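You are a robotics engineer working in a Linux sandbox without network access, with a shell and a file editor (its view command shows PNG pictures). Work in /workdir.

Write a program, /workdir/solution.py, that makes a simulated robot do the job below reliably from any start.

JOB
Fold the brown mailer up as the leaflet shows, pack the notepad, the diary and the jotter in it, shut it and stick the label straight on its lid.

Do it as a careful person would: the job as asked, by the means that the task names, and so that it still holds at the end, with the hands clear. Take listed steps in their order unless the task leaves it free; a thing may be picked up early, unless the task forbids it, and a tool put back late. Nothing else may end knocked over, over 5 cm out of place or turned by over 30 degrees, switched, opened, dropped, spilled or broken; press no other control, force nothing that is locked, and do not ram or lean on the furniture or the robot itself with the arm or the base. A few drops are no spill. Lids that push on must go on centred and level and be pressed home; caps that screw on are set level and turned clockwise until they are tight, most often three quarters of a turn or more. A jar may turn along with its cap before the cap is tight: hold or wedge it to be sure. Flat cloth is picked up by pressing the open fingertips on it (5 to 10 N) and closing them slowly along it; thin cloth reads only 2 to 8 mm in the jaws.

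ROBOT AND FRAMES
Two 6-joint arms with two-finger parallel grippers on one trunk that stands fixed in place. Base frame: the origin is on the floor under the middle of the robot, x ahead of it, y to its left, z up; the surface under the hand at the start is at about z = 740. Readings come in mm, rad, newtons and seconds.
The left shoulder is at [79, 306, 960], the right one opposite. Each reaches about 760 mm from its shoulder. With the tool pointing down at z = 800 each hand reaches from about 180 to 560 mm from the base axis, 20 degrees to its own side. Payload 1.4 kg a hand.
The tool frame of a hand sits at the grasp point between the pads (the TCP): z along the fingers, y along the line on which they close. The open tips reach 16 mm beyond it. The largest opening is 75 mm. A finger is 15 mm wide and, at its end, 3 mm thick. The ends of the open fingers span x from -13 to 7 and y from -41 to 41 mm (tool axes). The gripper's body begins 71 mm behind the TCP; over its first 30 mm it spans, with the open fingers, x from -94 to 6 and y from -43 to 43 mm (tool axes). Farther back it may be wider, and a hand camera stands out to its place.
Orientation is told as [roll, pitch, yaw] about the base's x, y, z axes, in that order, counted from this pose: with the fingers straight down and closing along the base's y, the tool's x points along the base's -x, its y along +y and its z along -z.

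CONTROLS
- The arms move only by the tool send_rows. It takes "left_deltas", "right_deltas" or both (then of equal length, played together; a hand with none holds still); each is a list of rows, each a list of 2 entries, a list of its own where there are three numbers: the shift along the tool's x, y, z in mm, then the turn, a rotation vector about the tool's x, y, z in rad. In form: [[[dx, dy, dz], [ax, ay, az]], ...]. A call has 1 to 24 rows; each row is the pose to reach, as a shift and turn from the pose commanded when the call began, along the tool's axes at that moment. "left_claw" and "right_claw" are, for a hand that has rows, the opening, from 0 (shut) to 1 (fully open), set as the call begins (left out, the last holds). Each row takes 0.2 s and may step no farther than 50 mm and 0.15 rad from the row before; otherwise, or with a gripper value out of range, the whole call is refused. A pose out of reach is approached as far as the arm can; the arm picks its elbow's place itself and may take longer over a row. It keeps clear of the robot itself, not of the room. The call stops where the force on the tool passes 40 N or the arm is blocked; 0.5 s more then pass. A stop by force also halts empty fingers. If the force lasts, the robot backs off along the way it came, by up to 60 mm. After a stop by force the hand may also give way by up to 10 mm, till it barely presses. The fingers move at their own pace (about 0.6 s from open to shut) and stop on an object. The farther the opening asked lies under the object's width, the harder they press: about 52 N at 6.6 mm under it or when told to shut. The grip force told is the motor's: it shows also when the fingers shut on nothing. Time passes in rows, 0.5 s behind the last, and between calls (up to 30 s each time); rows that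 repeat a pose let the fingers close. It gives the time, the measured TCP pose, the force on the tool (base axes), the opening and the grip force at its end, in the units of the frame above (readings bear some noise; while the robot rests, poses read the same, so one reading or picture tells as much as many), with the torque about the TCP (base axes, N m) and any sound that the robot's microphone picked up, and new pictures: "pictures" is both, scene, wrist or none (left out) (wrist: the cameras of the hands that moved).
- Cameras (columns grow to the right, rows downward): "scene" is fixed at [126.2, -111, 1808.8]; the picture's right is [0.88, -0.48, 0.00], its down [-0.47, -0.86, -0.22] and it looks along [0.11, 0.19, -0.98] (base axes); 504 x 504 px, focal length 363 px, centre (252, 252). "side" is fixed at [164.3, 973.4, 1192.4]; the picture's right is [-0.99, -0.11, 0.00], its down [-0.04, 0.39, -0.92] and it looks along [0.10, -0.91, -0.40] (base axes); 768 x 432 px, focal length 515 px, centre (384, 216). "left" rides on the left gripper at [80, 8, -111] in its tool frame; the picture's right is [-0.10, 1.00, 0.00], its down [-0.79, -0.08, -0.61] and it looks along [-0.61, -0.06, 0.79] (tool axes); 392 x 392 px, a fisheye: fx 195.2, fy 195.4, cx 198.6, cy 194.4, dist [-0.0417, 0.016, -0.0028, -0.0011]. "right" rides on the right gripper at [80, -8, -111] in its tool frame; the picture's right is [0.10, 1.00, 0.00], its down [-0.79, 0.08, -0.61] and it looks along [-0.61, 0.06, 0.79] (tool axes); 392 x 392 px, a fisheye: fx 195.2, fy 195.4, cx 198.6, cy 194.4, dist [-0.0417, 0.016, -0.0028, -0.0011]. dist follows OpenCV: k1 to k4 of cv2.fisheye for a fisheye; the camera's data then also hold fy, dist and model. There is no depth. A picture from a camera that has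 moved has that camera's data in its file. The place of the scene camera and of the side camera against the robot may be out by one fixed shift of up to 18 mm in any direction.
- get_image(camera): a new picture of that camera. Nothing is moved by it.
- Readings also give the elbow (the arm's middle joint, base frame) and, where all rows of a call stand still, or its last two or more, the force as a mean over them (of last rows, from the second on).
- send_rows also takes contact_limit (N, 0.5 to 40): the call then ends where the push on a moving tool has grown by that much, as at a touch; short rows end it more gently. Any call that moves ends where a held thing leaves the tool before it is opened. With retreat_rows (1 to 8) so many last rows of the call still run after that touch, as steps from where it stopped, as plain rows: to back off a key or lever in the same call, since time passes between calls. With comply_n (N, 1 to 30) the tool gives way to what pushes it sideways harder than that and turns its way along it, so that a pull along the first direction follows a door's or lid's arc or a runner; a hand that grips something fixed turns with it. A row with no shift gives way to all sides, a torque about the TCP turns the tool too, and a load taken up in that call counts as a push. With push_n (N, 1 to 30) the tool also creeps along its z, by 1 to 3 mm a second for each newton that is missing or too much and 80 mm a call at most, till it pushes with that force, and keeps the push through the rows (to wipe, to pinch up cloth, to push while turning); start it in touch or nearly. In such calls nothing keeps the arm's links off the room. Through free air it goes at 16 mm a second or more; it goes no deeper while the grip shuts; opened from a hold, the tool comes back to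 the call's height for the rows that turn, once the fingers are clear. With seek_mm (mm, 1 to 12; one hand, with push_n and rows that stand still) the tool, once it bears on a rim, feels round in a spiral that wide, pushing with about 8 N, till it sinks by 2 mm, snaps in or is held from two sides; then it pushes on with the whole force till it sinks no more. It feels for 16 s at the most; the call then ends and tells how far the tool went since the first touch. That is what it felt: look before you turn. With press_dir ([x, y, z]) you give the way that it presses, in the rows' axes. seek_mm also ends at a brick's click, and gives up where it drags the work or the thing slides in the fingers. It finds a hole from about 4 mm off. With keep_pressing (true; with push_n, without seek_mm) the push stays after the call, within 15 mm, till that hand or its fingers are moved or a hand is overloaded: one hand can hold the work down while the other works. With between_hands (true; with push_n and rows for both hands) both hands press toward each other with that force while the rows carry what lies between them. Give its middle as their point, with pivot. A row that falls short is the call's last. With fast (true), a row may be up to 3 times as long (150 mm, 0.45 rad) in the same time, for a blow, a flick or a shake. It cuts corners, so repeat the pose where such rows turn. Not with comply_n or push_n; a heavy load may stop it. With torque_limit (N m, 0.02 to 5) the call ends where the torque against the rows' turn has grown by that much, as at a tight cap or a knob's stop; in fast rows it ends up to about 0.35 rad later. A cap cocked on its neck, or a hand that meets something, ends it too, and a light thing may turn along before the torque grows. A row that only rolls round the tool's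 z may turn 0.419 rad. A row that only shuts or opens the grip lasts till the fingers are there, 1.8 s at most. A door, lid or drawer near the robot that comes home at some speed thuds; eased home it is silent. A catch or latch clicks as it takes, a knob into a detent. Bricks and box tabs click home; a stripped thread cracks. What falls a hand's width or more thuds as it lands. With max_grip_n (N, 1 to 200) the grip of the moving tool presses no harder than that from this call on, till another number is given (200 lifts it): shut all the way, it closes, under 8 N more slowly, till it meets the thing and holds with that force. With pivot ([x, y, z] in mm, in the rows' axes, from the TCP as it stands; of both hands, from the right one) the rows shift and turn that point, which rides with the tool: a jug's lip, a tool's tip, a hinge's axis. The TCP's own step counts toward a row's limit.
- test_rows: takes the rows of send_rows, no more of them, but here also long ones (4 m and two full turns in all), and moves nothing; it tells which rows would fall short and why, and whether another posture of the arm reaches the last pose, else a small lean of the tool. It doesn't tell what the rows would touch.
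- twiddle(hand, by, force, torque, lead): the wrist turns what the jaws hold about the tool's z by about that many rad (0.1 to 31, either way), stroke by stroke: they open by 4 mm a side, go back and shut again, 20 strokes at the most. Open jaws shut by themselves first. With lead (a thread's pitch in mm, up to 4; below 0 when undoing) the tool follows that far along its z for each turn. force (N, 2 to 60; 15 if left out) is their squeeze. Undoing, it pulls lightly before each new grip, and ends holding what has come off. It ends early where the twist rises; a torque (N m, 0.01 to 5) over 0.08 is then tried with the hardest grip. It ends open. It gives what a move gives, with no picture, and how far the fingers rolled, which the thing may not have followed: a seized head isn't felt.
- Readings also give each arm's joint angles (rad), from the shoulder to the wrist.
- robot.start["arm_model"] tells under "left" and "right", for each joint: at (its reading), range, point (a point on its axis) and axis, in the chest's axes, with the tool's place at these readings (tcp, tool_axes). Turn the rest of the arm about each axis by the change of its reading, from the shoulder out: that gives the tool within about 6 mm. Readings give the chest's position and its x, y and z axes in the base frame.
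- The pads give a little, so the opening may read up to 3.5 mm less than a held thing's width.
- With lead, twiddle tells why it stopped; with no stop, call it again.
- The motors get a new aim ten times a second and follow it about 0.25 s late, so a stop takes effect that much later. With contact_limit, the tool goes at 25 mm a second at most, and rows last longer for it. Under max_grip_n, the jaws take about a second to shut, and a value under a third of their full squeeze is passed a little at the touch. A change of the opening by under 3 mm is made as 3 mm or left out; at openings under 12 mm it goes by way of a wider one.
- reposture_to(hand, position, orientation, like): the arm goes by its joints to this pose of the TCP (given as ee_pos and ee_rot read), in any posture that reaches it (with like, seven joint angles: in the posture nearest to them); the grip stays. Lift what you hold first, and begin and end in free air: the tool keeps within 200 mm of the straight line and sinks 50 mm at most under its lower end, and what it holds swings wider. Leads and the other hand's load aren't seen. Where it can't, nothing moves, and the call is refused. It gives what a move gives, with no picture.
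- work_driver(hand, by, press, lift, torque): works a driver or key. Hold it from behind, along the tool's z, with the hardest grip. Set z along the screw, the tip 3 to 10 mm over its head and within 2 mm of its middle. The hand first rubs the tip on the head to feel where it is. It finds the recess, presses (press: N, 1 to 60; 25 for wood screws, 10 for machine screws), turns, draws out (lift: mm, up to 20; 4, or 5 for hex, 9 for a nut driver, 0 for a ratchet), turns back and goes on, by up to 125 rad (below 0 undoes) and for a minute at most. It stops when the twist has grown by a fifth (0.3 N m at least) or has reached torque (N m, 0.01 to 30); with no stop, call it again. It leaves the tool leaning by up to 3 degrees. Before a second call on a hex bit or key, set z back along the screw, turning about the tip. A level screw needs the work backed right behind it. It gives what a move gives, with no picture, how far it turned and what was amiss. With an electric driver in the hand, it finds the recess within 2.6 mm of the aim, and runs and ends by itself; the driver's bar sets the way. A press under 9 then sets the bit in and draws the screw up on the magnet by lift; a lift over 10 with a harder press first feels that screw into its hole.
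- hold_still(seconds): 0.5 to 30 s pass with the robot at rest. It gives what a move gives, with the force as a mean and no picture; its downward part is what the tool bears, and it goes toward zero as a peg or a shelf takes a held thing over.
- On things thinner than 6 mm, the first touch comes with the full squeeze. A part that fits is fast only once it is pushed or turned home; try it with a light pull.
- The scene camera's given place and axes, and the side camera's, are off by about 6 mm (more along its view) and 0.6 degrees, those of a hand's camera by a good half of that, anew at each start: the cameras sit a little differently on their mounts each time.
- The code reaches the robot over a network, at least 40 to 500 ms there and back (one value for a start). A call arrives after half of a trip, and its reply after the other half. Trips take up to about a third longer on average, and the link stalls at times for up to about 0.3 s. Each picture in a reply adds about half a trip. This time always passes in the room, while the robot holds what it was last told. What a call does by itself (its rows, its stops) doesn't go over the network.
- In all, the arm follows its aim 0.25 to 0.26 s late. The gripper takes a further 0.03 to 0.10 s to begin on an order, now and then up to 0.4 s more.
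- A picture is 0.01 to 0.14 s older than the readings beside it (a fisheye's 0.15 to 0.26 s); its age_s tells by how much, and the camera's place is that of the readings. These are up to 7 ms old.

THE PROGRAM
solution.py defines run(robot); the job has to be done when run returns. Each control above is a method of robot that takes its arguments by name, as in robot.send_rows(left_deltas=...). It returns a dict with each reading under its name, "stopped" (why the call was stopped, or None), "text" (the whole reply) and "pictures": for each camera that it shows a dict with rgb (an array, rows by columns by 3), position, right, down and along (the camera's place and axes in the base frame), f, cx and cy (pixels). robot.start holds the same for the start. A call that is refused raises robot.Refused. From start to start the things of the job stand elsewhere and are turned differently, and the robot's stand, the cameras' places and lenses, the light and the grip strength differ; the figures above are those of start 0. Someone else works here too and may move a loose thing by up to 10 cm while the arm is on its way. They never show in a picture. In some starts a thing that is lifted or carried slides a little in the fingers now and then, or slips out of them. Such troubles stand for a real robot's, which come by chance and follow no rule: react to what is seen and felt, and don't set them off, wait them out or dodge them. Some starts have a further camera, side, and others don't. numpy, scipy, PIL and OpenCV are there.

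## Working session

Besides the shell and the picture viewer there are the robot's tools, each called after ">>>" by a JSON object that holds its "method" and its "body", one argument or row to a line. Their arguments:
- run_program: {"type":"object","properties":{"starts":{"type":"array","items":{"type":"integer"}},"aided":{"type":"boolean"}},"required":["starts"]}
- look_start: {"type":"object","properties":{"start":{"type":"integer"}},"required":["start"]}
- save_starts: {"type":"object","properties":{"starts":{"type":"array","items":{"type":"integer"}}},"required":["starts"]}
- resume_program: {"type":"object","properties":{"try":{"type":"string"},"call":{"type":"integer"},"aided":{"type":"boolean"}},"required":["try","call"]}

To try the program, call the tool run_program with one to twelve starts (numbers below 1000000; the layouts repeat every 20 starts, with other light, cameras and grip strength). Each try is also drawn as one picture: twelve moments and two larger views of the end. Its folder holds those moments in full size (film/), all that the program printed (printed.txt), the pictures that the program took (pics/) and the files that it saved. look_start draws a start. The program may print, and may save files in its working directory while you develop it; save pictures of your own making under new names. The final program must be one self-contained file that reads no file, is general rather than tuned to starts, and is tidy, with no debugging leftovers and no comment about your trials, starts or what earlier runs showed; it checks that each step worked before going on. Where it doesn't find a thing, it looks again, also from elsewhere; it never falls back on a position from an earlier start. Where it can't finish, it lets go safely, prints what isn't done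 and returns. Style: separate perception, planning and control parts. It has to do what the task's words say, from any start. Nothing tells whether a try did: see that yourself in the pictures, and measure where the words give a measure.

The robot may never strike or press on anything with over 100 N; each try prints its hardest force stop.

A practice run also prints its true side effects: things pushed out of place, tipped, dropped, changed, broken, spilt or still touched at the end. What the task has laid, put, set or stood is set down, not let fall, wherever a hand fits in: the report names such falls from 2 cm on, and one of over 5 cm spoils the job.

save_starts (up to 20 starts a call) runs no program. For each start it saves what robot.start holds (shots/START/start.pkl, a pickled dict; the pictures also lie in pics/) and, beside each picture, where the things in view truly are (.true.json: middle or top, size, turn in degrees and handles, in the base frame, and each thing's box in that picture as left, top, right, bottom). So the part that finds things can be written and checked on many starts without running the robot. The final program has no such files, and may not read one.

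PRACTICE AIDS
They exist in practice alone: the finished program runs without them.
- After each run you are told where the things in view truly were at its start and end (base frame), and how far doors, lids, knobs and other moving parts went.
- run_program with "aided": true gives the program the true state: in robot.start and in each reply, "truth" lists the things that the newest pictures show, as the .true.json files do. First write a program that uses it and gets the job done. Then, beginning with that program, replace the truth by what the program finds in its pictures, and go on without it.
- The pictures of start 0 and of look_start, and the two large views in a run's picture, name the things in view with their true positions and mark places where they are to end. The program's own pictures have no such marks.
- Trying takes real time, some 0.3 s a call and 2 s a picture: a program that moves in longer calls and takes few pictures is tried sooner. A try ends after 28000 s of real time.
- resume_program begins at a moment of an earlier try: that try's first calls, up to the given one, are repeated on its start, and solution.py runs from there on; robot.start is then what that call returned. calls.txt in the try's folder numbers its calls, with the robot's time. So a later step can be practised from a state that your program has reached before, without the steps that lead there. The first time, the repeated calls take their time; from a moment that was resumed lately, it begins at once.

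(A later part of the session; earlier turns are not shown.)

```bash
cd /workdir; cat src/f_control.py src/g_worker.py
```

```text
# =============================================================================
# Control
# =============================================================================

class Failed(Exception):
    """A step did not work."""


class Blocked(Failed):
    """A move was stopped or fell short."""


class Arm:
    """One arm's state: what was read last, what is aimed at and what was commanded for it."""

    LEEWAY = 0.35       # rad by which the hand may be turned otherwise than aimed, at the edge of its reach
    LEAD = 108.0        # mm by which the command may lie beyond the hand; with more, the arm counts as blocked

    def __init__(self, start, hand):
        self.hand = hand
        self.model = ArmModel(start, hand)
        self.q = self.model.at.copy()
        self.read(start)
        self.restart()

    def read(self, reply):
        h = self.hand
        R = Rotation.from_euler("xyz", reply[f"{h}_ee_rot"]).as_matrix() @ TOOL_DOWN
        self.reading = Pose(reply[f"{h}_ee_pos"], R)
        self.q = self.model.solve(self.reading, np.array(reply[f"{h}_joint angles"])[JOINTS])
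        self.width = reply[f"{h}_width"]
        self.force = np.array(reply[f"{h}_ft_force"], float)

    def restart(self):
        """Take the arm's present place as its aim and its command."""
        self.command = self.reading
        self.aim_q, self.slack = self.q.copy(), np.zeros(6)
        self.aim = Aim(self.tip(), self.pose.R)
        self.adrift = False         # whether the command is known only roughly

    def advance(self, rows, short):
        """Note that these rows have been run, the last one but for so many mm if it fell short."""
        before = rows[-2][3] if len(rows) > 1 else self.command
        self.aim, self.aim_q, self.slack, self.command = rows[-1]
        if short is not None:
            self.command = self.command.toward(before, min(1.0, short / (self.command.gap(before)[0] + 1e-6)))
            self.adrift = True

    @property
    def pose(self):
        return self.model.true(self.q)

    def tip(self, point=TIP):
        return self.pose(point)

    def route(self, aim):
        """Aims on the straight line to this one, the hand turning the way that its joints allow."""
        goal, start = self.model.reach(aim, self.LEEWAY), self.aim.pose(aim.point)
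        if goal is None:
            raise Blocked(f"the {self.hand} hand cannot reach {aim.place.round()}")
        return [Aim(start + share * (aim.place - start), self.model.true(self.aim_q + share * (goal - self.aim_q)).R,
                    point=aim.point) for share in (0.25, 0.5, 0.75)] + [aim]

    def commands(self, aims):
        """For each aim: the joints it needs, the lead against their friction, and the pose to command."""
        q, slack, out = self.aim_q, self.slack, []
        for aim in aims:
            new = self.model.follow(aim, q, self.LEEWAY)
            if new is None:
                raise Blocked(f"the {self.hand} hand cannot reach {aim.place.round()}")
            slack = np.clip(slack + (new - q) / np.radians(0.2), -1, 1)
            q = new
            give = self.model.give(q, aim)
            lead = self.model.told(q).gap(self.model.told(q + give))[0]
            joints = q + FRICTION * slack + give * min(1.0, self.LEAD / (lead + 1e-6))
            out.append((aim, q, slack, self.model.told(np.clip(joints, self.model.low, self.model.high))))
        return out

    def deltas(self, rows):
        """Rows as the robot takes them: from the pose commanded now."""
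        steps = [self.command.inv() @ row[3] for row in rows]
        return [[step.p.tolist(), rotvec(step.R).tolist()] for step in steps]


class Rig:
    """Both arms, moved by true poses and forces."""

    ROW_TIME, ROW_SHIFT, ROW_TURN, ROWS = 0.2, 48.0, 0.145, 24
    NEAR_MISS = 4.5     # mm by which a row may fall short

    def __init__(self, robot):
        self.robot = robot
        self.arms = {hand: Arm(robot.start, hand) for hand in HANDS}
        self.gains = {name: white_balance(data["rgb"]) for name, data in robot.start["pictures"].items()}
        self.clicks = 0

    def __getitem__(self, hand):
        return self.arms[hand]

    def picture(self, camera):
        return Picture(camera, self.robot.get_image(camera=camera)["pictures"][camera], self.gains[camera])

    def move(self, paths, speed=200.0, claws=None, rest=0, loose=False, **options):
        """Run the hands together through their lists of aims.

        Claws are openings in mm; loose tells that the work may come loose in the fingers without harm.
        """
        paths = {h: p if isinstance(p, list) else [p] for h, p in paths.items()}
        rows = self._rows(paths, speed)
        plan = {h: self[h].commands(aims + aims[-1:] * rest) for h, aims in rows.items()}
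        holders = [h for h, path in paths.items() if len(paths) > 1 and self[h].aim.force.any()
                   and all(np.allclose(aim.place, self[h].aim.place) for aim in path)]
        self._send(plan, claws or {}, options, [f"({h} hand)" for h in holders] + ["left the tool"] * loose)

    def grip(self, hand, opening, rows=3, **options):
        arm = self[hand]
        self._send({hand: [(arm.aim, arm.aim_q, arm.slack, arm.command)] * rows}, {hand: opening}, options)

    def can_follow(self, hand, aims):
        """Whether the robot finds the way through these aims in reach and clear of its own body."""
        arm = self[hand]
        try:
            rows = arm.commands(self._rows({hand: arm.route(aims[0]) + aims[1:]}, 200.0)[hand])
        except Blocked:
            return False
        rows = [rows[i] for i in np.unique(np.linspace(0, len(rows) - 1, self.ROWS).round().astype(int))]
        return "every row is in reach" in self.robot.test_rows(**{f"{hand}_deltas": arm.deltas(rows)})["text"]

    def settle(self, hand):
        """In free air: command a hand to where it is, so that its command is known exactly again."""
        arm = self[hand]
        there = arm.reading
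        turn = Rotation.from_matrix(there.R @ TOOL_DOWN).as_euler("xyz")
        reply = self.robot.reposture_to(hand=hand, position=there.p.tolist(), orientation=turn.tolist(),
                                        like=np.insert(arm.q, 2, 0.0).tolist())
        arm.read(reply)
        arm.restart()
        if not reply["stopped"]:
            arm.command = there

    def _rows(self, paths, speed):
        rows = {h: [] for h in paths}
        now = {h: self[h].aim for h in paths}
        for leg in range(max(map(len, paths.values()))):
            goals = {h: path[min(leg, len(path) - 1)] for h, path in paths.items()}
            count = 1
            for h, goal in goals.items():
                shift, turn = Pose(now[h].pose(goal.point), now[h].R).gap(Pose(goal.place, goal.R))
                count = max(count, shift / min(speed * self.ROW_TIME, 40.0), turn / 0.12,
                            np.linalg.norm(goal.force - now[h].force) / 3.0)
            count = int(np.ceil(count))
            for h, goal in goals.items():
                rows[h] += [now[h].toward(goal, (i + 1) / count) for i in range(count)]
            now = goals
        return rows

    def _split_long_rows(self, plan):
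        last = {h: self[h].command for h in plan}
        out = {h: [] for h in plan}
        for row in zip(*plan.values()):
            row = dict(zip(plan, row))
            gaps = np.array([last[h].gap(row[h][3]) for h in plan])
            count = max(1, int(np.ceil((gaps / (self.ROW_SHIFT, self.ROW_TURN)).max())))
            for h in plan:
                out[h] += [row[h][:3] + (last[h].toward(row[h][3], (i + 1) / count),) for i in range(count)]
                last[h] = row[h][3]
        return out

    def _send(self, plan, claws, options, harmless=(), resumes=4):
        """Send the rows; go on with the rest of them after a near miss, or a stop told in one of the harmless words."""
        plan = self._split_long_rows(plan)
        for first in range(0, len(next(iter(plan.values()))), self.ROWS):
            call = dict(options)
            for h, rows in plan.items():
                call[f"{h}_deltas"] = self[h].deltas(rows[first:first + self.ROWS])
                if h in claws:
                    call[f"{h}_claw"] = float(np.clip(claws[h] / FULL_OPENING, 0, 1))
            reply = self.robot.send_rows(**call)
            self.clicks += reply["text"].count("click")
            for arm in self.arms.values():
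                arm.read(reply)
            if reply["stopped"]:
                for h in plan:
                    self[h].restart()
                row = re.search(r"row (\d+)", reply["stopped"])
                if not (row and resumes and any(words in reply["stopped"] for words in harmless)):
                    raise Blocked(reply["stopped"])
                rest = {h: rows[first + int(row[1]) - 1:] for h, rows in plan.items()}
                return self._send(rest, claws, options, harmless, resumes - 1)
            short = re.search(r"(left|right) hand out of reach.*?row (\d+).*?short by ([\d.]+) mm", reply["text"])
            count = first + (int(short[2]) if short else self.ROWS)
            for h, rows in plan.items():
                self[h].advance(rows[first:count], float(short[3]) if short and h == short[1] else None)
            if short:
                if float(short[3]) > self.NEAR_MISS or not resumes:
                    raise Blocked(f"the {short[1]} hand falls short")
                return self._send({h: rows[count:] for h, rows in plan.items()}, claws, options, harmless, resumes - 1)


# =============================================================================
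# The steps of the job
# =============================================================================

OUTER_PAD = fingertip(FULL_OPENING)


class Worker:
    """Moves that all steps share.

    Places are in the mailer's frame, told for the left hand and mirrored for the right.  A turn is the hand's
    yaw, then how far its fingers swing forward and inward.
    """

    DRAG_PLAY = 8.0     # mm that the fingertips move against each other before the mailer turns with them

    def __init__(self, rig, scene):
        self.rig, self.scene = rig, scene

    @property
    def box(self):
        return self.scene.box

    @property
    def folds(self):
        return self.scene.folds

    def aim(self, hand, place, turn=(0, 0, 0), force=NO_FORCE, point=TIP, frame=None):
        s, frame = SIDE[hand], frame or self.box
        mirror = vec(1, s, 1)
        return Aim(frame(mirror * place), frame.R @ hand_axes(s * turn[0], turn[1], -s * turn[2]),
                   self.box.R @ (mirror * force), mirror * point)

    def by(self, hand, aim, shift):
        return aim.shifted(self.box.R @ (vec(1, SIDE[hand], 1) * shift))

    def here(self, hand):
        arm = self.rig[hand]
        return self.box.inv()(arm.tip(arm.aim.point)) * (1, SIDE[hand], 1)

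    def pinches(self, hand, layers=1):
        """Whether the fingers are shut on so many layers of card."""
        return CARD * (layers - 0.7) < self.rig[hand].width < CARD * (layers + 1)

    def touch(self, aims):
        """Set fingertips down gently where they are aimed."""
        self.rig.move({hand: aim.shifted((0, 0, 9)) for hand, aim in aims.items()}, speed=100)
        self.rig.move({hand: aim.shifted((0, 0, -3)) for hand, aim in aims.items()}, speed=15, rest=1)

    def press(self, hands, newtons):
        arms = [self.rig[hand] for hand in hands]
        self.rig.move({a.hand: Aim(a.tip(a.aim.point), a.aim.R, (0, 0, -newtons), a.aim.point) for a in arms})

    def hold(self, hand, place, turn, newtons):
        self.touch({hand: self.aim(hand, place, turn)})
        self.press([hand], newtons)

    def lift_off(self, hands, rise):
        aims = {hand: self.rig[hand].aim.relaxed() for hand in hands}
        self.rig.move({hand: [aim, aim.shifted((0, 0, rise))] for hand, aim in aims.items()})

    def let_go(self, hand, opening=30, back=60):
        """Stop pressing, open the fingers and draw them back along themselves."""
        arm = self.rig[hand]
        self.rig.move({hand: arm.aim.relaxed()}, rest=1)
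        self.rig.grip(hand, opening)
        self.rig.move({hand: arm.aim.shifted(-back * arm.aim.R[:, 2])})

    def braced(self, hand, aims, share=0.8, pull=0.0):
        """The working hand's aims, and those of the other hand, which holds the mailer against them."""
        holder = self.rig[OTHER[hand]].aim
        pushes = [-share * aim.force - pull * self.box.R[:, 0] for aim in aims]
        return {hand: aims, OTHER[hand]: [holder.shifted(0, (*push[:2], holder.force[2])) for push in pushes]}

    def slide(self, paths):
        """Take what the fingertips press on through these places, then make up for the arms' give."""
        rig, aims = self.rig, {}
        for hand, places in paths.items():
            aim = rig[hand].aim
            aims[hand] = [Aim(b, aim.R, aim.force + 2 * (b - a) / (np.linalg.norm(b - a) + 0.5))
                          for a, b in zip([aim.place, *places], places)]
        rig.move(aims, speed=60, rest=1)
        for _ in range(2):
            short = {hand: (places[-1] - rig[hand].tip()) * (1, 1, 0) for hand, places in paths.items()}
            if max(map(np.linalg.norm, short.values())) > 3:
                rig.move({hand: rig[hand].aim.shifted(d) for hand, d in short.items()}, speed=40, rest=1)
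        rig.move({hand: Aim(rig[hand].tip(), rig[hand].aim.R) for hand in paths})

    def drag(self, route, spot):
        """Slide the mailer through these poses, one fingertip of each hand pressing on this spot, and look again."""
        aims = {}
        for hand in HANDS:
            places = [pose(vec(1, SIDE[hand], 1) * spot) for pose in (self.box, *route)]
            R = plan_press(self.rig[hand].model, hand, places)
            if R is None:
                raise Failed("the mailer is out of reach")
            aims[hand] = Aim(places[0], R)
        self.rig.move({hand: self.rig[hand].route(aim.shifted((0, 0, 70))) for hand, aim in aims.items()},
                      claws=dict.fromkeys(HANDS, 0))
        self.touch(aims)
        self.press(HANDS, 6)
        held = {hand: self.box.inv()(self.rig[hand].aim.place) for hand in HANDS}
        most = np.degrees(self.DRAG_PLAY / spot[1])
        beyond = route[-1] @ Pose(R=rz(np.clip(route[-1].yaw - self.box.yaw, -most, most)))
        self.slide({hand: [pose(held[hand]) for pose in sweep(self.box, *route[:-1], beyond)[1:]] for hand in HANDS})
        self.scene.box = route[-1]
        self.lift_off(HANDS, 70)
        self.scene.locate()

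    def hold_side_wall(self, hand):
        rig, turn = self.rig, (0, 25, 0)
        if rig[hand].aim.force.any():
            rig.move({hand: rig[hand].aim.relaxed()}, rest=1)
            rig.grip(hand, 25)
        else:
            self.travel(hand, self.aim(hand, (-40, 105, 130), turn), claws={hand: 40})
            rig.move({hand: self.aim(hand, (-12, 105, 75), turn)})
        rig.move({hand: self.aim(hand, (-5, 105, 30), turn)}, speed=100, rest=1)
        rig.grip(hand, 0, 4, max_grip_n=200)
        if not self.pinches(hand, 3):
            raise Failed(f"the {hand} wall is not caught")

    def carry(self, hand, goal):
        """Slide the box to the goal by the wall that this hand pinches, and leave it there."""
        arm = self.rig[hand]
        held = self.box.inv() @ Pose(arm.tip(), arm.aim.R)
        aims = [Aim(pose.p + (0, 0, 3), pose.R) for pose in (self.box.toward(goal, s) @ held for s in (0, 0.5, 1))]
        self.rig.move({hand: aims + [aims[-1].shifted((0, 0, -3), (0, 0, -3))]}, speed=80, rest=1)
        self.scene.box = goal
        self.let_go(hand, 30, 80)
        self.step_aside(hand)

    def keep_box_in_place(self):
        """Slide the open box back to where it is packed, if it has been moved from there."""
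        goal = Stations(self.scene).packing
        if not self.stands_at(goal, 30, 12):
            hand = LEFT if self.box.p[1] > goal.p[1] + 40 else RIGHT
            self.step_aside(OTHER[hand])
            self.hold_side_wall(hand)
            self.carry(hand, goal)
            self.scene.locate()

    def stands_at(self, goal, distance=10.0, angle=4.0):
        shift, turn = self.box.gap(goal)
        return shift < distance and turn < np.radians(angle)

    def look_at(self, hand, point):
        """Pictures of a point from close above it."""
        arm = self.rig[hand]
        shoulder = arm.model.points[0]
        x, y = (point - shoulder)[:2]
        reach, heading = np.hypot(x, y), rz(np.degrees(np.arctan2(y, x)))
        place = (*(shoulder + np.clip(reach, 240, 530) * heading[:, 0])[:2], point[2] + 125)
        self.travel(hand, Aim(place, heading @ hand_axes(0, np.interp(reach, (340, 530), (0, 38)), 0)))
        return self.scene.look(hand, "scene")

    def travel(self, hand, aim, **options):
        arm = self.rig[hand]
        if arm.adrift and arm.tip()[2] > TABLE_Z + 120:
            self.rig.settle(hand)
        self.rig.move({hand: arm.route(aim)}, rest=1, **options)

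    def step_aside(self, hand):
        self.travel(hand, Aim((320, 330 * SIDE[hand], TABLE_Z + 200), hand_axes()))

    def back_off(self, hand):
        """Free a hand from whatever it touches and lift it clear, by whichever way is open."""
        rig, arm = self.rig, self.rig[hand]
        with suppress(Blocked):
            rig.move({hand: Aim(arm.tip(), arm.pose.R)})
        with suppress(Blocked):
            if 1 < arm.width < 45:
                rig.grip(hand, arm.width + 25)
        ways = [-arm.aim.R[:, 2], vec(0, 0, 1), vec(0, SIDE[hand], 1), vec(1, 0, 1), vec(0, SIDE[hand], 0)]
        for stride in range(4):
            if stride and arm.tip()[2] > TABLE_Z + 130:
                break
            for way in ways[bool(stride):]:
                with suppress(Blocked):
                    rig.move({hand: arm.aim.shifted(38 * unit(way))})
                    break
        if arm.adrift:
            rig.settle(hand)

    def repeat(self, what, hand, act, done, expected=None, tries=3):
        """Do something with a hand and look at the mailer, until it has worked."""
        other = self.rig[OTHER[hand]]
        for _ in range(tries):
            holding = other.aim
            try:
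                act()
            except Blocked:
                if holding.force.any():
                    self.rig.move({other.hand: Aim(other.tip(holding.point), holding.R, holding.force, holding.point)})
                self.back_off(hand)
                if not holding.force.any():
                    self.back_off(other.hand)
            self.scene.locate(expected)
            if done():
                return
        raise Failed(what)

    def fold(self, crease, least, hand, act, expected, tries=3):
        """Repeat a move until a crease is seen to be folded by at least so much."""
        if self.folds[crease] < least:
            self.repeat(f"the {crease} crease does not stay folded", hand, act, lambda: self.folds[crease] >= least,
                        expected, tries)

    def start_over(self, creases):
        """Clear both hands and see where the mailer is and how these creases stand."""
        for hand in sorted(HANDS, key=lambda h: np.linalg.norm(self.rig[h].aim.force)):
            self.back_off(hand)
        if self.box:
            self.scene.locate({crease: self.folds[crease] for crease in creases if crease not in self.scene.locked})


class Surveyor(Worker):
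    """Finds the things, and calibrates the arms and the cameras on the flat blank."""

    LOOKOUTS = ((320, 330), (450, 300), (330, 450), (420, 170))
    VIEWS = (((0, 150, 130), (0, 0, 0)), ((-20, 130, 110), (-70, 0, 35)), ((70, 130, 110), (-25, 25, 20)),
             ((10, 130, 100), (30, 0, 40)), ((-30, 170, 110), (-50, -10, 5)), ((30, 100, 100), (0, 10, 15)))
    CLOSE_VIEWS = (((20, 100, 40), (-45, 15, 25)), ((0, 90, 35), (0, 0, 10)))

    def survey(self):
        scene = self.scene
        pictures = self.calibrate() or self.calibrate()
        if not pictures:
            raise Failed("the flat mailer is not found lying still")
        for count, more in enumerate(self.look_round()):
            pictures += more
            scene.books = {book: find_book(pictures, book) for book in BOOKS}
            scene.label = find_label(pictures)
            if count and scene.label and all(scene.books.values()):
                outlines = [laid(self.box, panel[3]) for panel in PANELS.values()]
                scene.table = FreeTable(pictures, outlines + [footprint(p, BOOK + 8) for p in scene.books.values()])
                return
        raise Failed("not found: " + ", ".join(n for n, p in {**scene.books, "label": scene.label}.items() if not p))

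    def look_round(self):
        for x, y in self.LOOKOUTS:
            self.rig.move({hand: self.rig[hand].route(Aim((x, y * SIDE[hand], TABLE_Z + 200), hand_axes()))
                           for hand in HANDS}, rest=1, claws=dict.fromkeys(HANDS, 0))
            yield self.scene.look("scene", *HANDS)

    def calibrate(self):
        """Gives the hand cameras' pictures, or None if the blank is not seen or has been moved meanwhile."""
        rig, scene, first = self.rig, self.scene, []
        for more in self.look_round():
            first += more
            scene.box = find_blank(first)
            if scene.box:
                break
        else:
            return None
        scene.calibration = calibration = Calibration({hand: rig[hand].model for hand in HANDS}, scene.box)
        calibration.add(first[-3:-2])
        x, y = np.clip(scene.box.p[0], 330, 370), scene.box.p[1]
        pictures = []
        for views, frame in ((self.VIEWS, on_table(x, 0.6 * y, 0)), (self.CLOSE_VIEWS, on_table(x, y, 0))):
            for view in views:
                rig.move({hand: self.aim(hand, *view, frame=frame) for hand in HANDS}, rest=1)
                pictures += scene.look(*HANDS)
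                calibration.add(pictures[-2:])
        calibration.add(first[-2:])
        self.lift_off(HANDS, 110)
        for picture in pictures:
            picture.pose = calibration.camera(picture)
        scene.box = calibration.mailer
        now, _, share = track(next(self.look_round()), [0.5, 1.5, 1.5], scene.box, scene.folds, (), 24)
        return pictures if share > 0.3 and self.stands_at(now, 5, 2) else None
```

```bash
cd /workdir; cat src/c_vision.py src/d_scene.py
```

```text
# =============================================================================
# Perception
# =============================================================================

TABLE_TINT = vec(-0.41, 0.04)       # log(red / green) and log(green / blue) of the teal table top


def tints(rgb):
    red, green, blue = np.moveaxis(rgb, -1, 0)
    return np.log(red / green), np.log(green / blue)


def white_balance(rgb):
    """The gains that take a camera's colour cast out, found from the table top."""
    warm, yellow = tints(np.asarray(rgb, np.float32)[::2, ::2] + 2.0)
    table = (np.abs(warm - TABLE_TINT[0]) < 0.2) & (np.abs(yellow - TABLE_TINT[1]) < 0.15)
    if table.sum() < 500:
        return np.ones(3, np.float32)
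    return np.exp(vec(TABLE_TINT[0] - np.median(warm[table]), 0, np.median(yellow[table]) - TABLE_TINT[1]), dtype=np.float32)


class Picture:
    """A camera's picture with its lens, its pose (as given, and as calibrated) and its colour classes."""

    def __init__(self, name, data, gains):
        self.name = name
        self.rgb = np.asarray(data["rgb"])
        axes = np.column_stack([data["right"], data["down"], data["along"]])
        self.given = self.pose = Pose(data["position"], Rotation.from_matrix(axes).as_matrix())
        self.focal = vec(data["f"], data.get("fy", data["f"]))
        self.centre = vec(data["cx"], data["cy"]) - 0.5
        self.dist = np.array(data["dist"], float) if data.get("model") == "fisheye" else None
        self.smooth = (cv2.GaussianBlur(self.rgb.astype(np.float32), (0, 0), 0.6) + 2.0) * gains
        self.light = self.smooth.mean(2)
        self.warm, self.yellow = warm, yellow = tints(self.smooth)
        teal = warm < np.interp(self.light, (50, 100), (-0.17, -0.07))
        self.table = teal & (warm > -0.8) & (yellow > -0.2) & (yellow < 0.2) & (self.light > 22)
        self.card = (warm > 0.11) & (warm + yellow > 0.33) & (yellow > 0.15) & (self.light > 25)
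        self.evidence = cv2.resize(self.card.astype(np.float32) - self.table, None, fx=0.5, fy=0.5,
                                   interpolation=cv2.INTER_AREA)

    def project(self, points, pose=None):
        """The pixels of base-frame points."""
        pose = pose or self.pose
        local = (np.asarray(points, float) - pose.p) @ pose.R
        if self.dist is None:
            return self.centre + self.focal * local[..., :2] / np.maximum(local[..., 2:], 1.0)
        radius = np.hypot(local[..., 0], local[..., 1]) + 1e-9
        angle = np.arctan2(radius, local[..., 2])
        return self.centre + self.focal * local[..., :2] * (self._bent(np.minimum(angle, 1.7)) / radius)[..., None]

    def _bent(self, angle):
        k, t = self.dist, angle * angle
        return angle * (1 + t * (k[0] + t * (k[1] + t * (k[2] + t * k[3]))))

    def ground(self):
        """Where the rays of every other pixel meet the table's plane; far off for those that do not."""
        rows, columns = np.indices(self.evidence.shape)
        flat = (np.stack([columns, rows], -1) * 2 + 0.5 - self.centre) / self.focal
        radius = np.linalg.norm(flat, axis=-1, keepdims=True) + 1e-9
        angles = np.linspace(0, 1.7, 60)
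        angle = np.arctan(radius) if self.dist is None else np.interp(radius, self._bent(angles), angles)
        rays = np.concatenate([flat / radius * np.sin(angle), np.cos(angle)], -1) @ self.pose.R.T
        return self.pose.p + rays * (self.pose.p[2] - TABLE_Z) / np.maximum(-rays[..., 2:], 1e-3)

    def inside(self, pixels):
        height, width = self.light.shape
        ok = ((pixels >= 2) & (pixels <= (width - 3, height - 3))).all(-1)
        if self.dist is not None:
            ok &= np.linalg.norm(pixels - self.centre, axis=-1) < 192
        return ok

    @staticmethod
    def sample(layer, pixels):
        """A layer's values at a two-dimensional array of pixels."""
        return cv2.remap(layer.astype(np.float32, copy=False), np.asarray(pixels, np.float32), None, cv2.INTER_LINEAR)

    def at(self, layer, points):
        """A layer's values at a two-dimensional array of base-frame points; zero outside the picture."""
        pixels = self.project(points)
        return self.sample(layer, pixels) * self.inside(pixels)


class Shape:
    """The mailer's panels and edge samples, placed by a pose and crease angles."""

    def __init__(self, spacing=5.0):
        self.samples = {name: outline_samples(panel[3], spacing) for name, panel in PANELS.items()}
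        self.rims = {}
        for name, panel in PANELS.items():
            corners = np.array(panel[3], float)
            sides = zip(corners, np.roll(corners, -1, 0))
            self.rims[name] = np.vstack([np.linspace(a, b, 1 + int(np.linalg.norm(b - a) / 20), endpoint=False)
                                         for a, b in sides])
        self.cuts = np.cumsum([len(rim) for rim in self.rims.values()])[:-1]

    def edges(self, pose, folds):
        """Edge points on both faces, and the edge's direction there."""
        faces, along = [], []
        for name, place in panel_poses(folds, pose).items():
            points, normals = self.samples[name]
            under = points @ place.R[:, :2].T + place.p
            faces.append(np.stack([under, under + CARD * place.R[:, 2]], 1))
            along.append(normals[:, ::-1] * (-1, 1) @ place.R[:, :2].T)
        return np.concatenate(faces), np.concatenate(along)

    def outlines(self, pose, folds, depth=CARD / 2):
        return np.vstack([self.rims[name] @ place.R[:, :2].T + place((0, 0, depth))
                          for name, place in panel_poses(folds, pose).items()])

    def mask(self, picture, camera, outlines, scale):
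        """The silhouette of outlines, drawn `scale` times finer than the picture."""
        mask = np.zeros((np.array(picture.light.shape) * scale).astype(int), np.uint8)
        for outline in outlines:
            pixels = np.clip((picture.project(outline, camera) + 0.5) * scale - 0.5, -4000, 4000)
            for rim in np.split(np.round(pixels * 8).astype(np.int32), self.cuts):
                cv2.fillPoly(mask, [rim], 1, shift=3)
        return mask

    def overlap(self, pictures, pose, folds):
        """How many more card pixels than table pixels the mailer would cover."""
        outlines = [self.outlines(pose, folds)]
        return 4 * sum(p.evidence[self.mask(p, p.pose, outlines, 0.5) > 0].sum() for p in pictures)


SHAPE = Shape()


def silhouette(picture, camera, pose, folds):
    """Edge samples on the mailer's outline: (index, face), pixel, outward normal in the picture."""
    faces, along = SHAPE.edges(pose, folds)
    pixels = picture.project(faces, camera)
    tangent = picture.project(faces[:, 0] + along, camera) - pixels[:, 0]
    tangent /= np.linalg.norm(tangent, axis=1, keepdims=True) + 1e-9
    normal = tangent[:, ::-1] * (1, -1)
    mask = SHAPE.mask(picture, camera, [SHAPE.outlines(pose, folds, z) for z in (0, CARD / 2, CARD)], 2)
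    found = []
    for sign in (1, -1):
        face = (sign * np.einsum("nfk,nk->nf", pixels, normal)).argmax(1)
        pixel = pixels[np.arange(len(face)), face]
        ok = picture.inside(pixel)
        for reach in (1.5, 3.0):
            probe = np.round((pixel + sign * reach * normal + 0.5) * 2 - 0.5).astype(int)
            probe = np.clip(probe, 0, np.array(mask.shape[::-1]) - 1)
            ok &= mask[probe[:, 1], probe[:, 0]] == 0
        found.append((np.flatnonzero(ok), face[ok], pixel[ok], sign * normal[ok]))
    return [np.concatenate(part) for part in zip(*found)]


def card_edges(picture, pixels, normals, reach):
    """How far along each normal the nearest step from card to table lies (nan: none)."""
    steps = np.arange(-reach - 3, reach + 3.01, 0.5)
    line = pixels[:, None] + steps[:, None] * normals[:, None]
    seen = picture.inside(line)
    card = (picture.sample(picture.card, line) > 0.5) & seen
    table = (picture.sample(picture.table, line) > 0.5) & seen
    colour = picture.sample(picture.smooth, line)
    level = colour[..., 0] - colour[..., 1] - 0.04 * colour[..., 1]
    k = np.arange(6, len(steps) - 6)
    middle = (level[:, k - 4] + level[:, k + 5]) / 2
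    crossing = (level[:, k] >= middle) & (level[:, k + 1] < middle) & card[:, k - 5] & table[:, k + 6]
    offset = steps[k] + 0.5 * (level[:, k] - middle) / np.maximum(level[:, k] - level[:, k + 1], 1e-6)
    offset = np.where(crossing, offset, np.inf)
    best = offset[np.arange(len(offset)), np.abs(offset).argmin(1)]
    return np.where(np.isfinite(best), best, np.nan)


def fit_edges(pictures, state, sigmas, reaches, start=None):
    """Fit parameters so that the mailer's drawn outline lies on its edges in the pictures.

    state(x) gives (camera poses, the mailer's pose, crease angles); the prior on x is zero
    with these sigmas.  Returns x, its covariance and the share of the outline that was matched.
    """
    sigmas = np.asarray(sigmas, float)
    x = np.zeros(len(sigmas)) if start is None else np.array(start, float)
    for reach in reaches:
        cameras, pose, folds = state(x)
        matches, drawn = [], 0
        for picture, camera in zip(pictures, cameras):
            index, face, pixel, normal = silhouette(picture, camera, pose, folds)
            offset = card_edges(picture, pixel, normal, reach) if len(index) else np.zeros(0)
            ok = np.isfinite(offset)
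            matches.append((index[ok], face[ok], pixel[ok] + offset[ok, None] * normal[ok], normal[ok]))
            drawn += len(index)

        def residuals(y):
            cams, place, angles = state(y)
            faces = SHAPE.edges(place, angles)[0]
            return np.concatenate([np.einsum("nk,nk->n", p.project(faces[i, f], c) - target, n)
                                   for p, c, (i, f, target, n) in zip(pictures, cams, matches)])

        r = residuals(x)
        nudges = np.diag(sigmas * 1e-3)
        J = np.column_stack([(residuals(x + d) - r) * 1e3 for d in nudges])
        step, scale = np.zeros(len(x)), max(0.6, reach / 4)
        for _ in range(8):
            weight = 0.5 / scale ** 2 / (1 + ((r + J @ step) / scale) ** 2) ** 2
            H = J.T @ (J * weight[:, None]) + np.eye(len(x))
            step = -np.linalg.solve(H, J.T @ (weight * r) + x / sigmas)
        x = x + step * sigmas
    matched = np.sum(np.abs(r + J @ step) < 1.2)
    return x, np.linalg.inv(H) * np.outer(sigmas, sigmas), matched, drawn


def table_grid(step, x_range=(100, 860), y_range=(-660, 700), z=TABLE_Z):
    xs, ys = np.arange(*x_range, step), np.arange(*y_range, step)
    X, Y = np.meshgrid(xs, ys, indexing="ij")
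    return np.stack([X, Y, np.full(X.shape, z)], -1).astype(float)


def find_blank(pictures):
    """The flat blank's rough pose: where its outline best covers card and is ringed by table."""
    step, half = 4.0, 80
    grid = table_grid(step, (-150, 900), (-700, 700))
    evidence = sum(p.at(p.card.astype(np.float32) - p.table, grid) for p in pictures).astype(np.float32)
    best = (-np.inf, None)
    for yaw in np.arange(-60, 60.1, 2.0):
        stencil = np.zeros((2 * half + 1,) * 2, np.uint8)
        for _, _, _, outline in PANELS.values():
            cells = np.array(outline) @ rz(yaw)[:2, :2].T / step + half
            cv2.fillPoly(stencil, [np.round(cells[:, ::-1] * 8).astype(np.int32)], 1, shift=3)
        ringed = 2.0 * stencil - cv2.dilate(stencil, np.ones((13, 13), np.uint8))
        score = cv2.matchTemplate(evidence, ringed.astype(np.float32), cv2.TM_CCORR) / stencil.sum()
        i, j = np.unravel_index(score.argmax(), score.shape)
        if score[i, j] > best[0]:
            best = (score[i, j], on_table(*grid[i + half, j + half, :2], yaw))
    return best[1] if best[0] > 0.4 else None


def locate_camera(picture, camera, mailer):
    """A camera's pose in the flat blank's frame, with its covariance; None if too little is seen."""
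    def state(x):
        return [Pose(camera.p + x[:3], rot(np.radians(x[3:])) @ camera.R)], mailer, {}

    x, covariance, matched, drawn = fit_edges([picture], state, [15] * 3 + [4] * 3, [24, 16, 10, 6, 3, 2, 2])
    if matched < max(90, 0.4 * drawn):
        return None
    return mailer.inv() @ state(x)[0][0], covariance + np.diag([0.15] * 3 + [0.004] * 3)


class Calibration:
    """Finds the arms' errors, the fixed cameras' poses and the blank's pose from views of the flat blank."""

    FIXED_SIGMA = vec(11, 11, 12, 0.6, 0.6, 0.6)

    def __init__(self, models, mailer):
        self.models, self.mailer = models, mailer
        self.views, self.fixed = [], {}

    def joints(self, picture):
        """The joint readings at which a hand camera's picture was taken."""
        model = self.models[picture.name]
        return model.solve(picture.given @ model.mount.inv(), model.at)

    def camera(self, picture):
        if picture.name in self.models:
            return self.models[picture.name].camera(self.joints(picture))
        return self.fixed.get(picture.name, picture.given)

    def add(self, pictures):
        for picture in pictures:
            found = locate_camera(picture, self.camera(picture), self.mailer)
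            if found:
                q = self.joints(picture) if picture.name in self.models else None
                torque = None if q is None else self.models[picture.name].gravity_torque(q)
                self.views.append((picture.name, picture.given, q, torque, found[0], np.linalg.cholesky(found[1])))
        if self.views:
            self._solve()

    def _solve(self):
        count = len(ArmModel.ERROR_MEAN)

        def errors(x, hand):
            first = 3 + count * HANDS.index(hand)
            return ArmModel.ERROR_MEAN + ArmModel.ERROR_SIGMA * x[first:first + count]

        def residuals(x):
            mailer, out = on_table(*x[:3]), [x[3:]]
            for name, given, q, torque, local, root in self.views:
                seen = mailer @ local
                expected = given if q is None else self.models[name].camera(q, errors(x, name), torque)
                miss = np.r_[expected.p - seen.p, np.degrees(rotvec(expected.R @ seen.R.T))]
                miss = miss / self.FIXED_SIGMA if q is None else np.linalg.solve(root, miss)
                out.append(miss / (1 + miss @ miss / 25) ** 0.25)
            return np.concatenate(out)

        x = np.r_[self.mailer.p[:2], self.mailer.yaw, np.concatenate(
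            [(self.models[h].errors - ArmModel.ERROR_MEAN) / ArmModel.ERROR_SIGMA for h in HANDS])]
        x = least_squares(residuals, x, method="lm", xtol=1e-4, ftol=1e-4).x
        self.mailer = on_table(*x[:3])
        for hand in HANDS:
            self.models[hand].errors = errors(x, hand)
        self.fixed = {name: self.mailer @ local for name, _, q, _, local, _ in self.views if q is None}


ANGLE_RANGES = {"tilt": (0, 70), "front": (0, 125), "back": (0, 105), "ear": (-64, 115), "outer": (0, 97), "top": (0, 100),
                "inner": (0, 110), "lid": (-8, 100), "wing": (-24, 125), "tuck": (0, 125)}


def track(pictures, play, box, angles, changed, travel, locked=()):
    """The mailer's pose and angles (its creases and its "tilt"), starting from what they are thought to be.

    play: how far each camera may be from its pose (mm); changed: the angles that may be far from what is
    thought; travel: how far the mailer may have slid (mm); locked: the angles that cannot change.  Also gives
    the share of the outline in view that was matched.
    """
    def overlap(place, values):
        return SHAPE.overlap(pictures, tipped(place, values["tilt"]), values)

    def best(options, costs):
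        return options[int(np.argmax([overlap(*option) - cost for option, cost in zip(options, costs)]))]

    expected = dict(angles)
    for step in (8.0, 4.0):
        for name in changed:
            coarse = np.arange(*ANGLE_RANGES[name.split()[-1]], step)
            values = np.r_[angles[name], coarse if step > 4 else angles[name] + vec(-8, -4, 4, 8)]
            box, angles = best([(box, {**angles, name: v}) for v in values], np.abs(values - expected[name]))
        for axis in np.diag([1, 1, 0.3]):
            shifts = np.linspace(-1, 1, 9) * travel * step / 8
            box, angles = best([(box @ Pose(d * axis * (1, 1, 0), rz(d * axis[2])), angles) for d in shifts],
                               4 * np.abs(shifts))

    names = [name for name, angle in angles.items() if name in changed or angle and name not in locked]
    sigmas = np.r_[6, 6, 2, [6 if name in changed else 3 for name in names], np.outer(play, [1] * 3 + [0.2] * 3).ravel()]

    def fitted(x):
        return box @ Pose((x[0], x[1], 0), rz(x[2])), {**angles, **{n: angles[n] + a for n, a in zip(names, x[3:])}}

    def state(x):
        place, values = fitted(x)
        moved = [p.pose @ nudge(d) for p, d in zip(pictures, x[3 + len(names):].reshape(-1, 6))]
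        return moved, tipped(place, values["tilt"]), values

    x, _, matched, drawn = fit_edges(pictures, state, sigmas, [8, 5, 3, 2])
    return *fitted(x), matched / max(drawn, 1)


# ---- Books, label and free table ---------------------------------------------

BOOKS = ("notepad", "diary", "jotter")
BOOK = vec(90, 56, 16)
LABEL = vec(90, 62)
FEEDER = vec(118, 120, 75)
FEEDER_OFFSET = 39.0                # from the label's middle to the feeder's, along the label


def cover(picture, book):
    """Where a picture has the colour of this book's cover."""
    warm, yellow = picture.warm, picture.yellow
    return (picture.light > 20) & {"notepad": (warm < -0.25) & (yellow < -0.22) & (warm + 2 * yellow < -1.0),
                                   "diary": (warm > 0.1) & (yellow < -0.25),
                                   "jotter": (warm < -0.15) & (yellow > 0.16)}[book]


def find_book(pictures, book):
    """The pose of the top face of a book lying on the table, x along it; None unless enough of it is seen."""
    step, lettering, votes = 2.0, np.ones((9, 9), np.uint8), []
    grid = table_grid(step, (120, 780), (-250, 720), TABLE_Z + BOOK[2])
    for p in pictures:
        own = cover(p, book)
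        clear = [p.at((p.table | p.card) & ~own, grid - (0, 0, depth)) for depth in (0, BOOK[2] - 3)]
        clear = np.maximum(*(cv2.morphologyEx(layer, cv2.MORPH_OPEN, lettering) for layer in clear))
        votes.append((p.at(own, grid) - 2 * clear).clip(-1, 1) * steepness(p, grid) ** 6)
    evidence = sum(votes) / (sum(map(np.abs, votes)) + 0.03)
    seed = grid[np.unravel_index(cv2.blur(evidence.clip(0), (25, 25)).argmax(), evidence.shape)]
    points, normals = outline_samples(rectangle(BOOK), step)

    def placed(x):
        return Pose(seed + (x[0], x[1], 0), rz(x[2]))

    def ring(x, gaps):
        cells = (laid(placed(x), points + np.reshape(gaps, (-1, 1, 1)) * normals) - grid[0, 0]) / step
        return Picture.sample(evidence, cells[..., 1::-1]).mean(0)

    def blur(x):
        return (ring(x, (2, 4, 7)) - ring(x, (-2, -4, -7, -12))).mean()

    shifts = range(-24, 25, 8)
    x = np.array(min(((a, b, yaw) for a in shifts for b in shifts for yaw in range(0, 180, 15)), key=blur), float)
    x = minimize(blur, x, method="Nelder-Mead", options={"initial_simplex": x + 4 * np.eye(4, 3), "xatol": 0.1}).x
    sides = np.array([[ring(x, (5, 9))[normals[:, axis] * sign > 0.9].mean() for sign in (1, -1)] for axis in (0, 1)])
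    bounded = sides.min(1).max() < -0.4 and sides.max() < 0.2
    return placed(x) if bounded and ring(x, (-5, -12, -20)).mean() > 0.3 else None


def steepness(picture, grid):
    """1 where a camera looks straight down on a point, 0 where it sees it from the side."""
    ray = picture.pose.p - grid
    return ray[..., 2].clip(0) / np.linalg.norm(ray, axis=-1)


def paleness(picture):
    """From -1 for black to 1 for white paper, and 0 for coloured things."""
    usual = np.median(picture.light[picture.table]) if picture.table.any() else 100.0
    grey = np.hypot(picture.warm, picture.yellow) < np.where(picture.light > usual, 0.17, 0.45)
    return np.clip((picture.light / usual - 1.1) * 2.2, -1, 1) * (grey & ~picture.table)


def find_label(pictures):
    """The label's pose on its black feeder, x pointing away from the overhanging end; None if not seen."""
    step, half = 3.0, 40
    grid = table_grid(step, (60, 820), (-720, 20), TABLE_Z + FEEDER[2])
    weights = [steepness(p, grid) ** 4 * p.inside(p.project(grid)) for p in pictures]
    evidence = sum(w * p.at(paleness(p), grid) for p, w in zip(pictures, weights)) / (sum(weights) + 0.02)
    cells = np.stack(np.meshgrid(*[np.arange(-half, half + 1) * step] * 2, indexing="ij"), -1)
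    best = (0.0, None)
    for yaw in np.arange(-60, 60.1, 3.0):
        local = cells @ rz(yaw)[:2, :2]
        paper = (np.abs(local) < LABEL / 2).all(-1)
        black = (np.abs(local - (FEEDER_OFFSET, 0)) < FEEDER[:2] / 2).all(-1) & ~paper
        light, dark = (cv2.matchTemplate(evidence.astype(np.float32), (m / m.sum()).astype(np.float32), cv2.TM_CCORR)
                       for m in (paper, black))
        score = np.sqrt(light.clip(0) * (-dark).clip(0))
        i, j = np.unravel_index(score.argmax(), score.shape)
        if score[i, j] > best[0]:
            best = (score[i, j], Pose(grid[i + half, j + half], rz(yaw)))
    return best[1] if best[0] > 0.2 else None


def fit_label(picture, pose):
    """The label's pose in this pose's plane at which the paleness drops most sharply at its rim, and that drop."""
    points, normals = outline_samples(rectangle(LABEL), 2.0)
    unprinted = cv2.morphologyEx(paleness(picture).astype(np.float32), cv2.MORPH_CLOSE, np.ones((7, 7), np.uint8))

    def drop(x, band):
        rings = laid(pose @ nudge(x), points + band * vec(-1, -0.5, 0.5, 1)[:, None, None] * normals)
        return vec(0.5, 0.5, -0.5, -0.5) @ picture.at(unprinted, rings).mean(1) - np.sum((x[2:5] / 30) ** 2)

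    x = max((vec(a, b, 0, 0, 0, yaw) for a, b, yaw in product(range(-16, 17, 8), repeat=3)), key=lambda y: drop(y, 8.0))
    for band in (8.0, 4.0, 2.0):
        simplex = x + np.vstack([np.zeros(6), np.eye(6) * band / 2])
        x = minimize(lambda y: -drop(y, band), x, method="Nelder-Mead",
                     options={"initial_simplex": simplex, "xatol": 0.05, "fatol": 1e-4}).x
    return pose @ Pose((x[0], x[1], 0), rz(x[5])), drop(x, 4.0)


class FreeTable:
    """How far each place is from the table's edge and from anything but the blank and the books."""

    STEP = 4.0

    def __init__(self, pictures, outlines):
        grid = table_grid(self.STEP)
        self.origin = grid[0, 0, :2]
        free = (sum(p.at(p.table, grid) * (steepness(p, grid) > 0.3) for p in pictures) > 0.9).astype(np.uint8)
        for outline in outlines:
            cv2.fillPoly(free, [self._cells(outline)[:, ::-1].astype(np.int32)], 1)
        free = cv2.morphologyEx(np.pad(free, 4), cv2.MORPH_CLOSE, np.ones((7, 7), np.uint8))
        self.distance = self.STEP * (ndimage.distance_transform_edt(free) - ndimage.distance_transform_edt(1 - free))[4:-4, 4:-4]

    def _cells(self, points):
        return np.round((points[..., :2] - self.origin) / self.STEP).astype(int)

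    def room(self, points):
        cells = np.clip(self._cells(points), 0, np.array(self.distance.shape) - 1)
        return self.distance[cells[..., 0], cells[..., 1]]

    def backdrop(self, picture):
        """Where a picture has the free table behind it; elsewhere, brown need not be card."""
        ground = picture.ground()
        return (self.room(ground) > -8) & (np.abs(ground[..., :2]).max(-1) < 900)


class Scene:
    """What is known of the things on the table, kept up to date from the cameras."""

    def __init__(self, rig):
        self.rig = rig
        self.calibration = self.box = self.label = self.table = None
        self.folds = dict.fromkeys([*CREASES, "tilt"], 0.0)
        self.books, self.locked = {}, set()
        self.packed, self.labelled = 0, False

    @property
    def feeder(self):
        """The pose of the feeder's middle."""
        return self.label @ Pose((FEEDER_OFFSET, 0, -FEEDER[2] / 2))

    def lock(self, angles):
        self.folds.update(angles)
        self.locked.update(angles)

    def look(self, *cameras):
        pictures = [self.rig.picture(camera) for camera in cameras]
        for picture in pictures:
            if self.calibration:
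                picture.pose = self.calibration.camera(picture)
            if self.table:
                picture.evidence[~self.table.backdrop(picture)] *= 0.1
        return pictures

    def locate(self, expected=None):
        """Find the mailer again; expected holds the likely values of the angles that have just been changed."""
        expected = expected or {}
        pictures = self.look("scene", *HANDS)
        play = [0.5] + [1.5 + 0.1 * np.linalg.norm(self.rig[hand].aim.force) for hand in HANDS]
        folds = {**self.folds, **expected}
        found = track(pictures, play, self.box, folds, expected, 24, self.locked)
        if found[2] < 0.3:
            far = track(pictures, play, self.box, folds, (), 110, self.locked)[0]
            found = max(found, track(pictures, play, far, folds, expected, 24, self.locked), key=lambda fit: fit[2])
        self.box, self.folds, self.match = found
        if self.folds["tilt"] < 4:
            self.folds["tilt"] = 0.0
```

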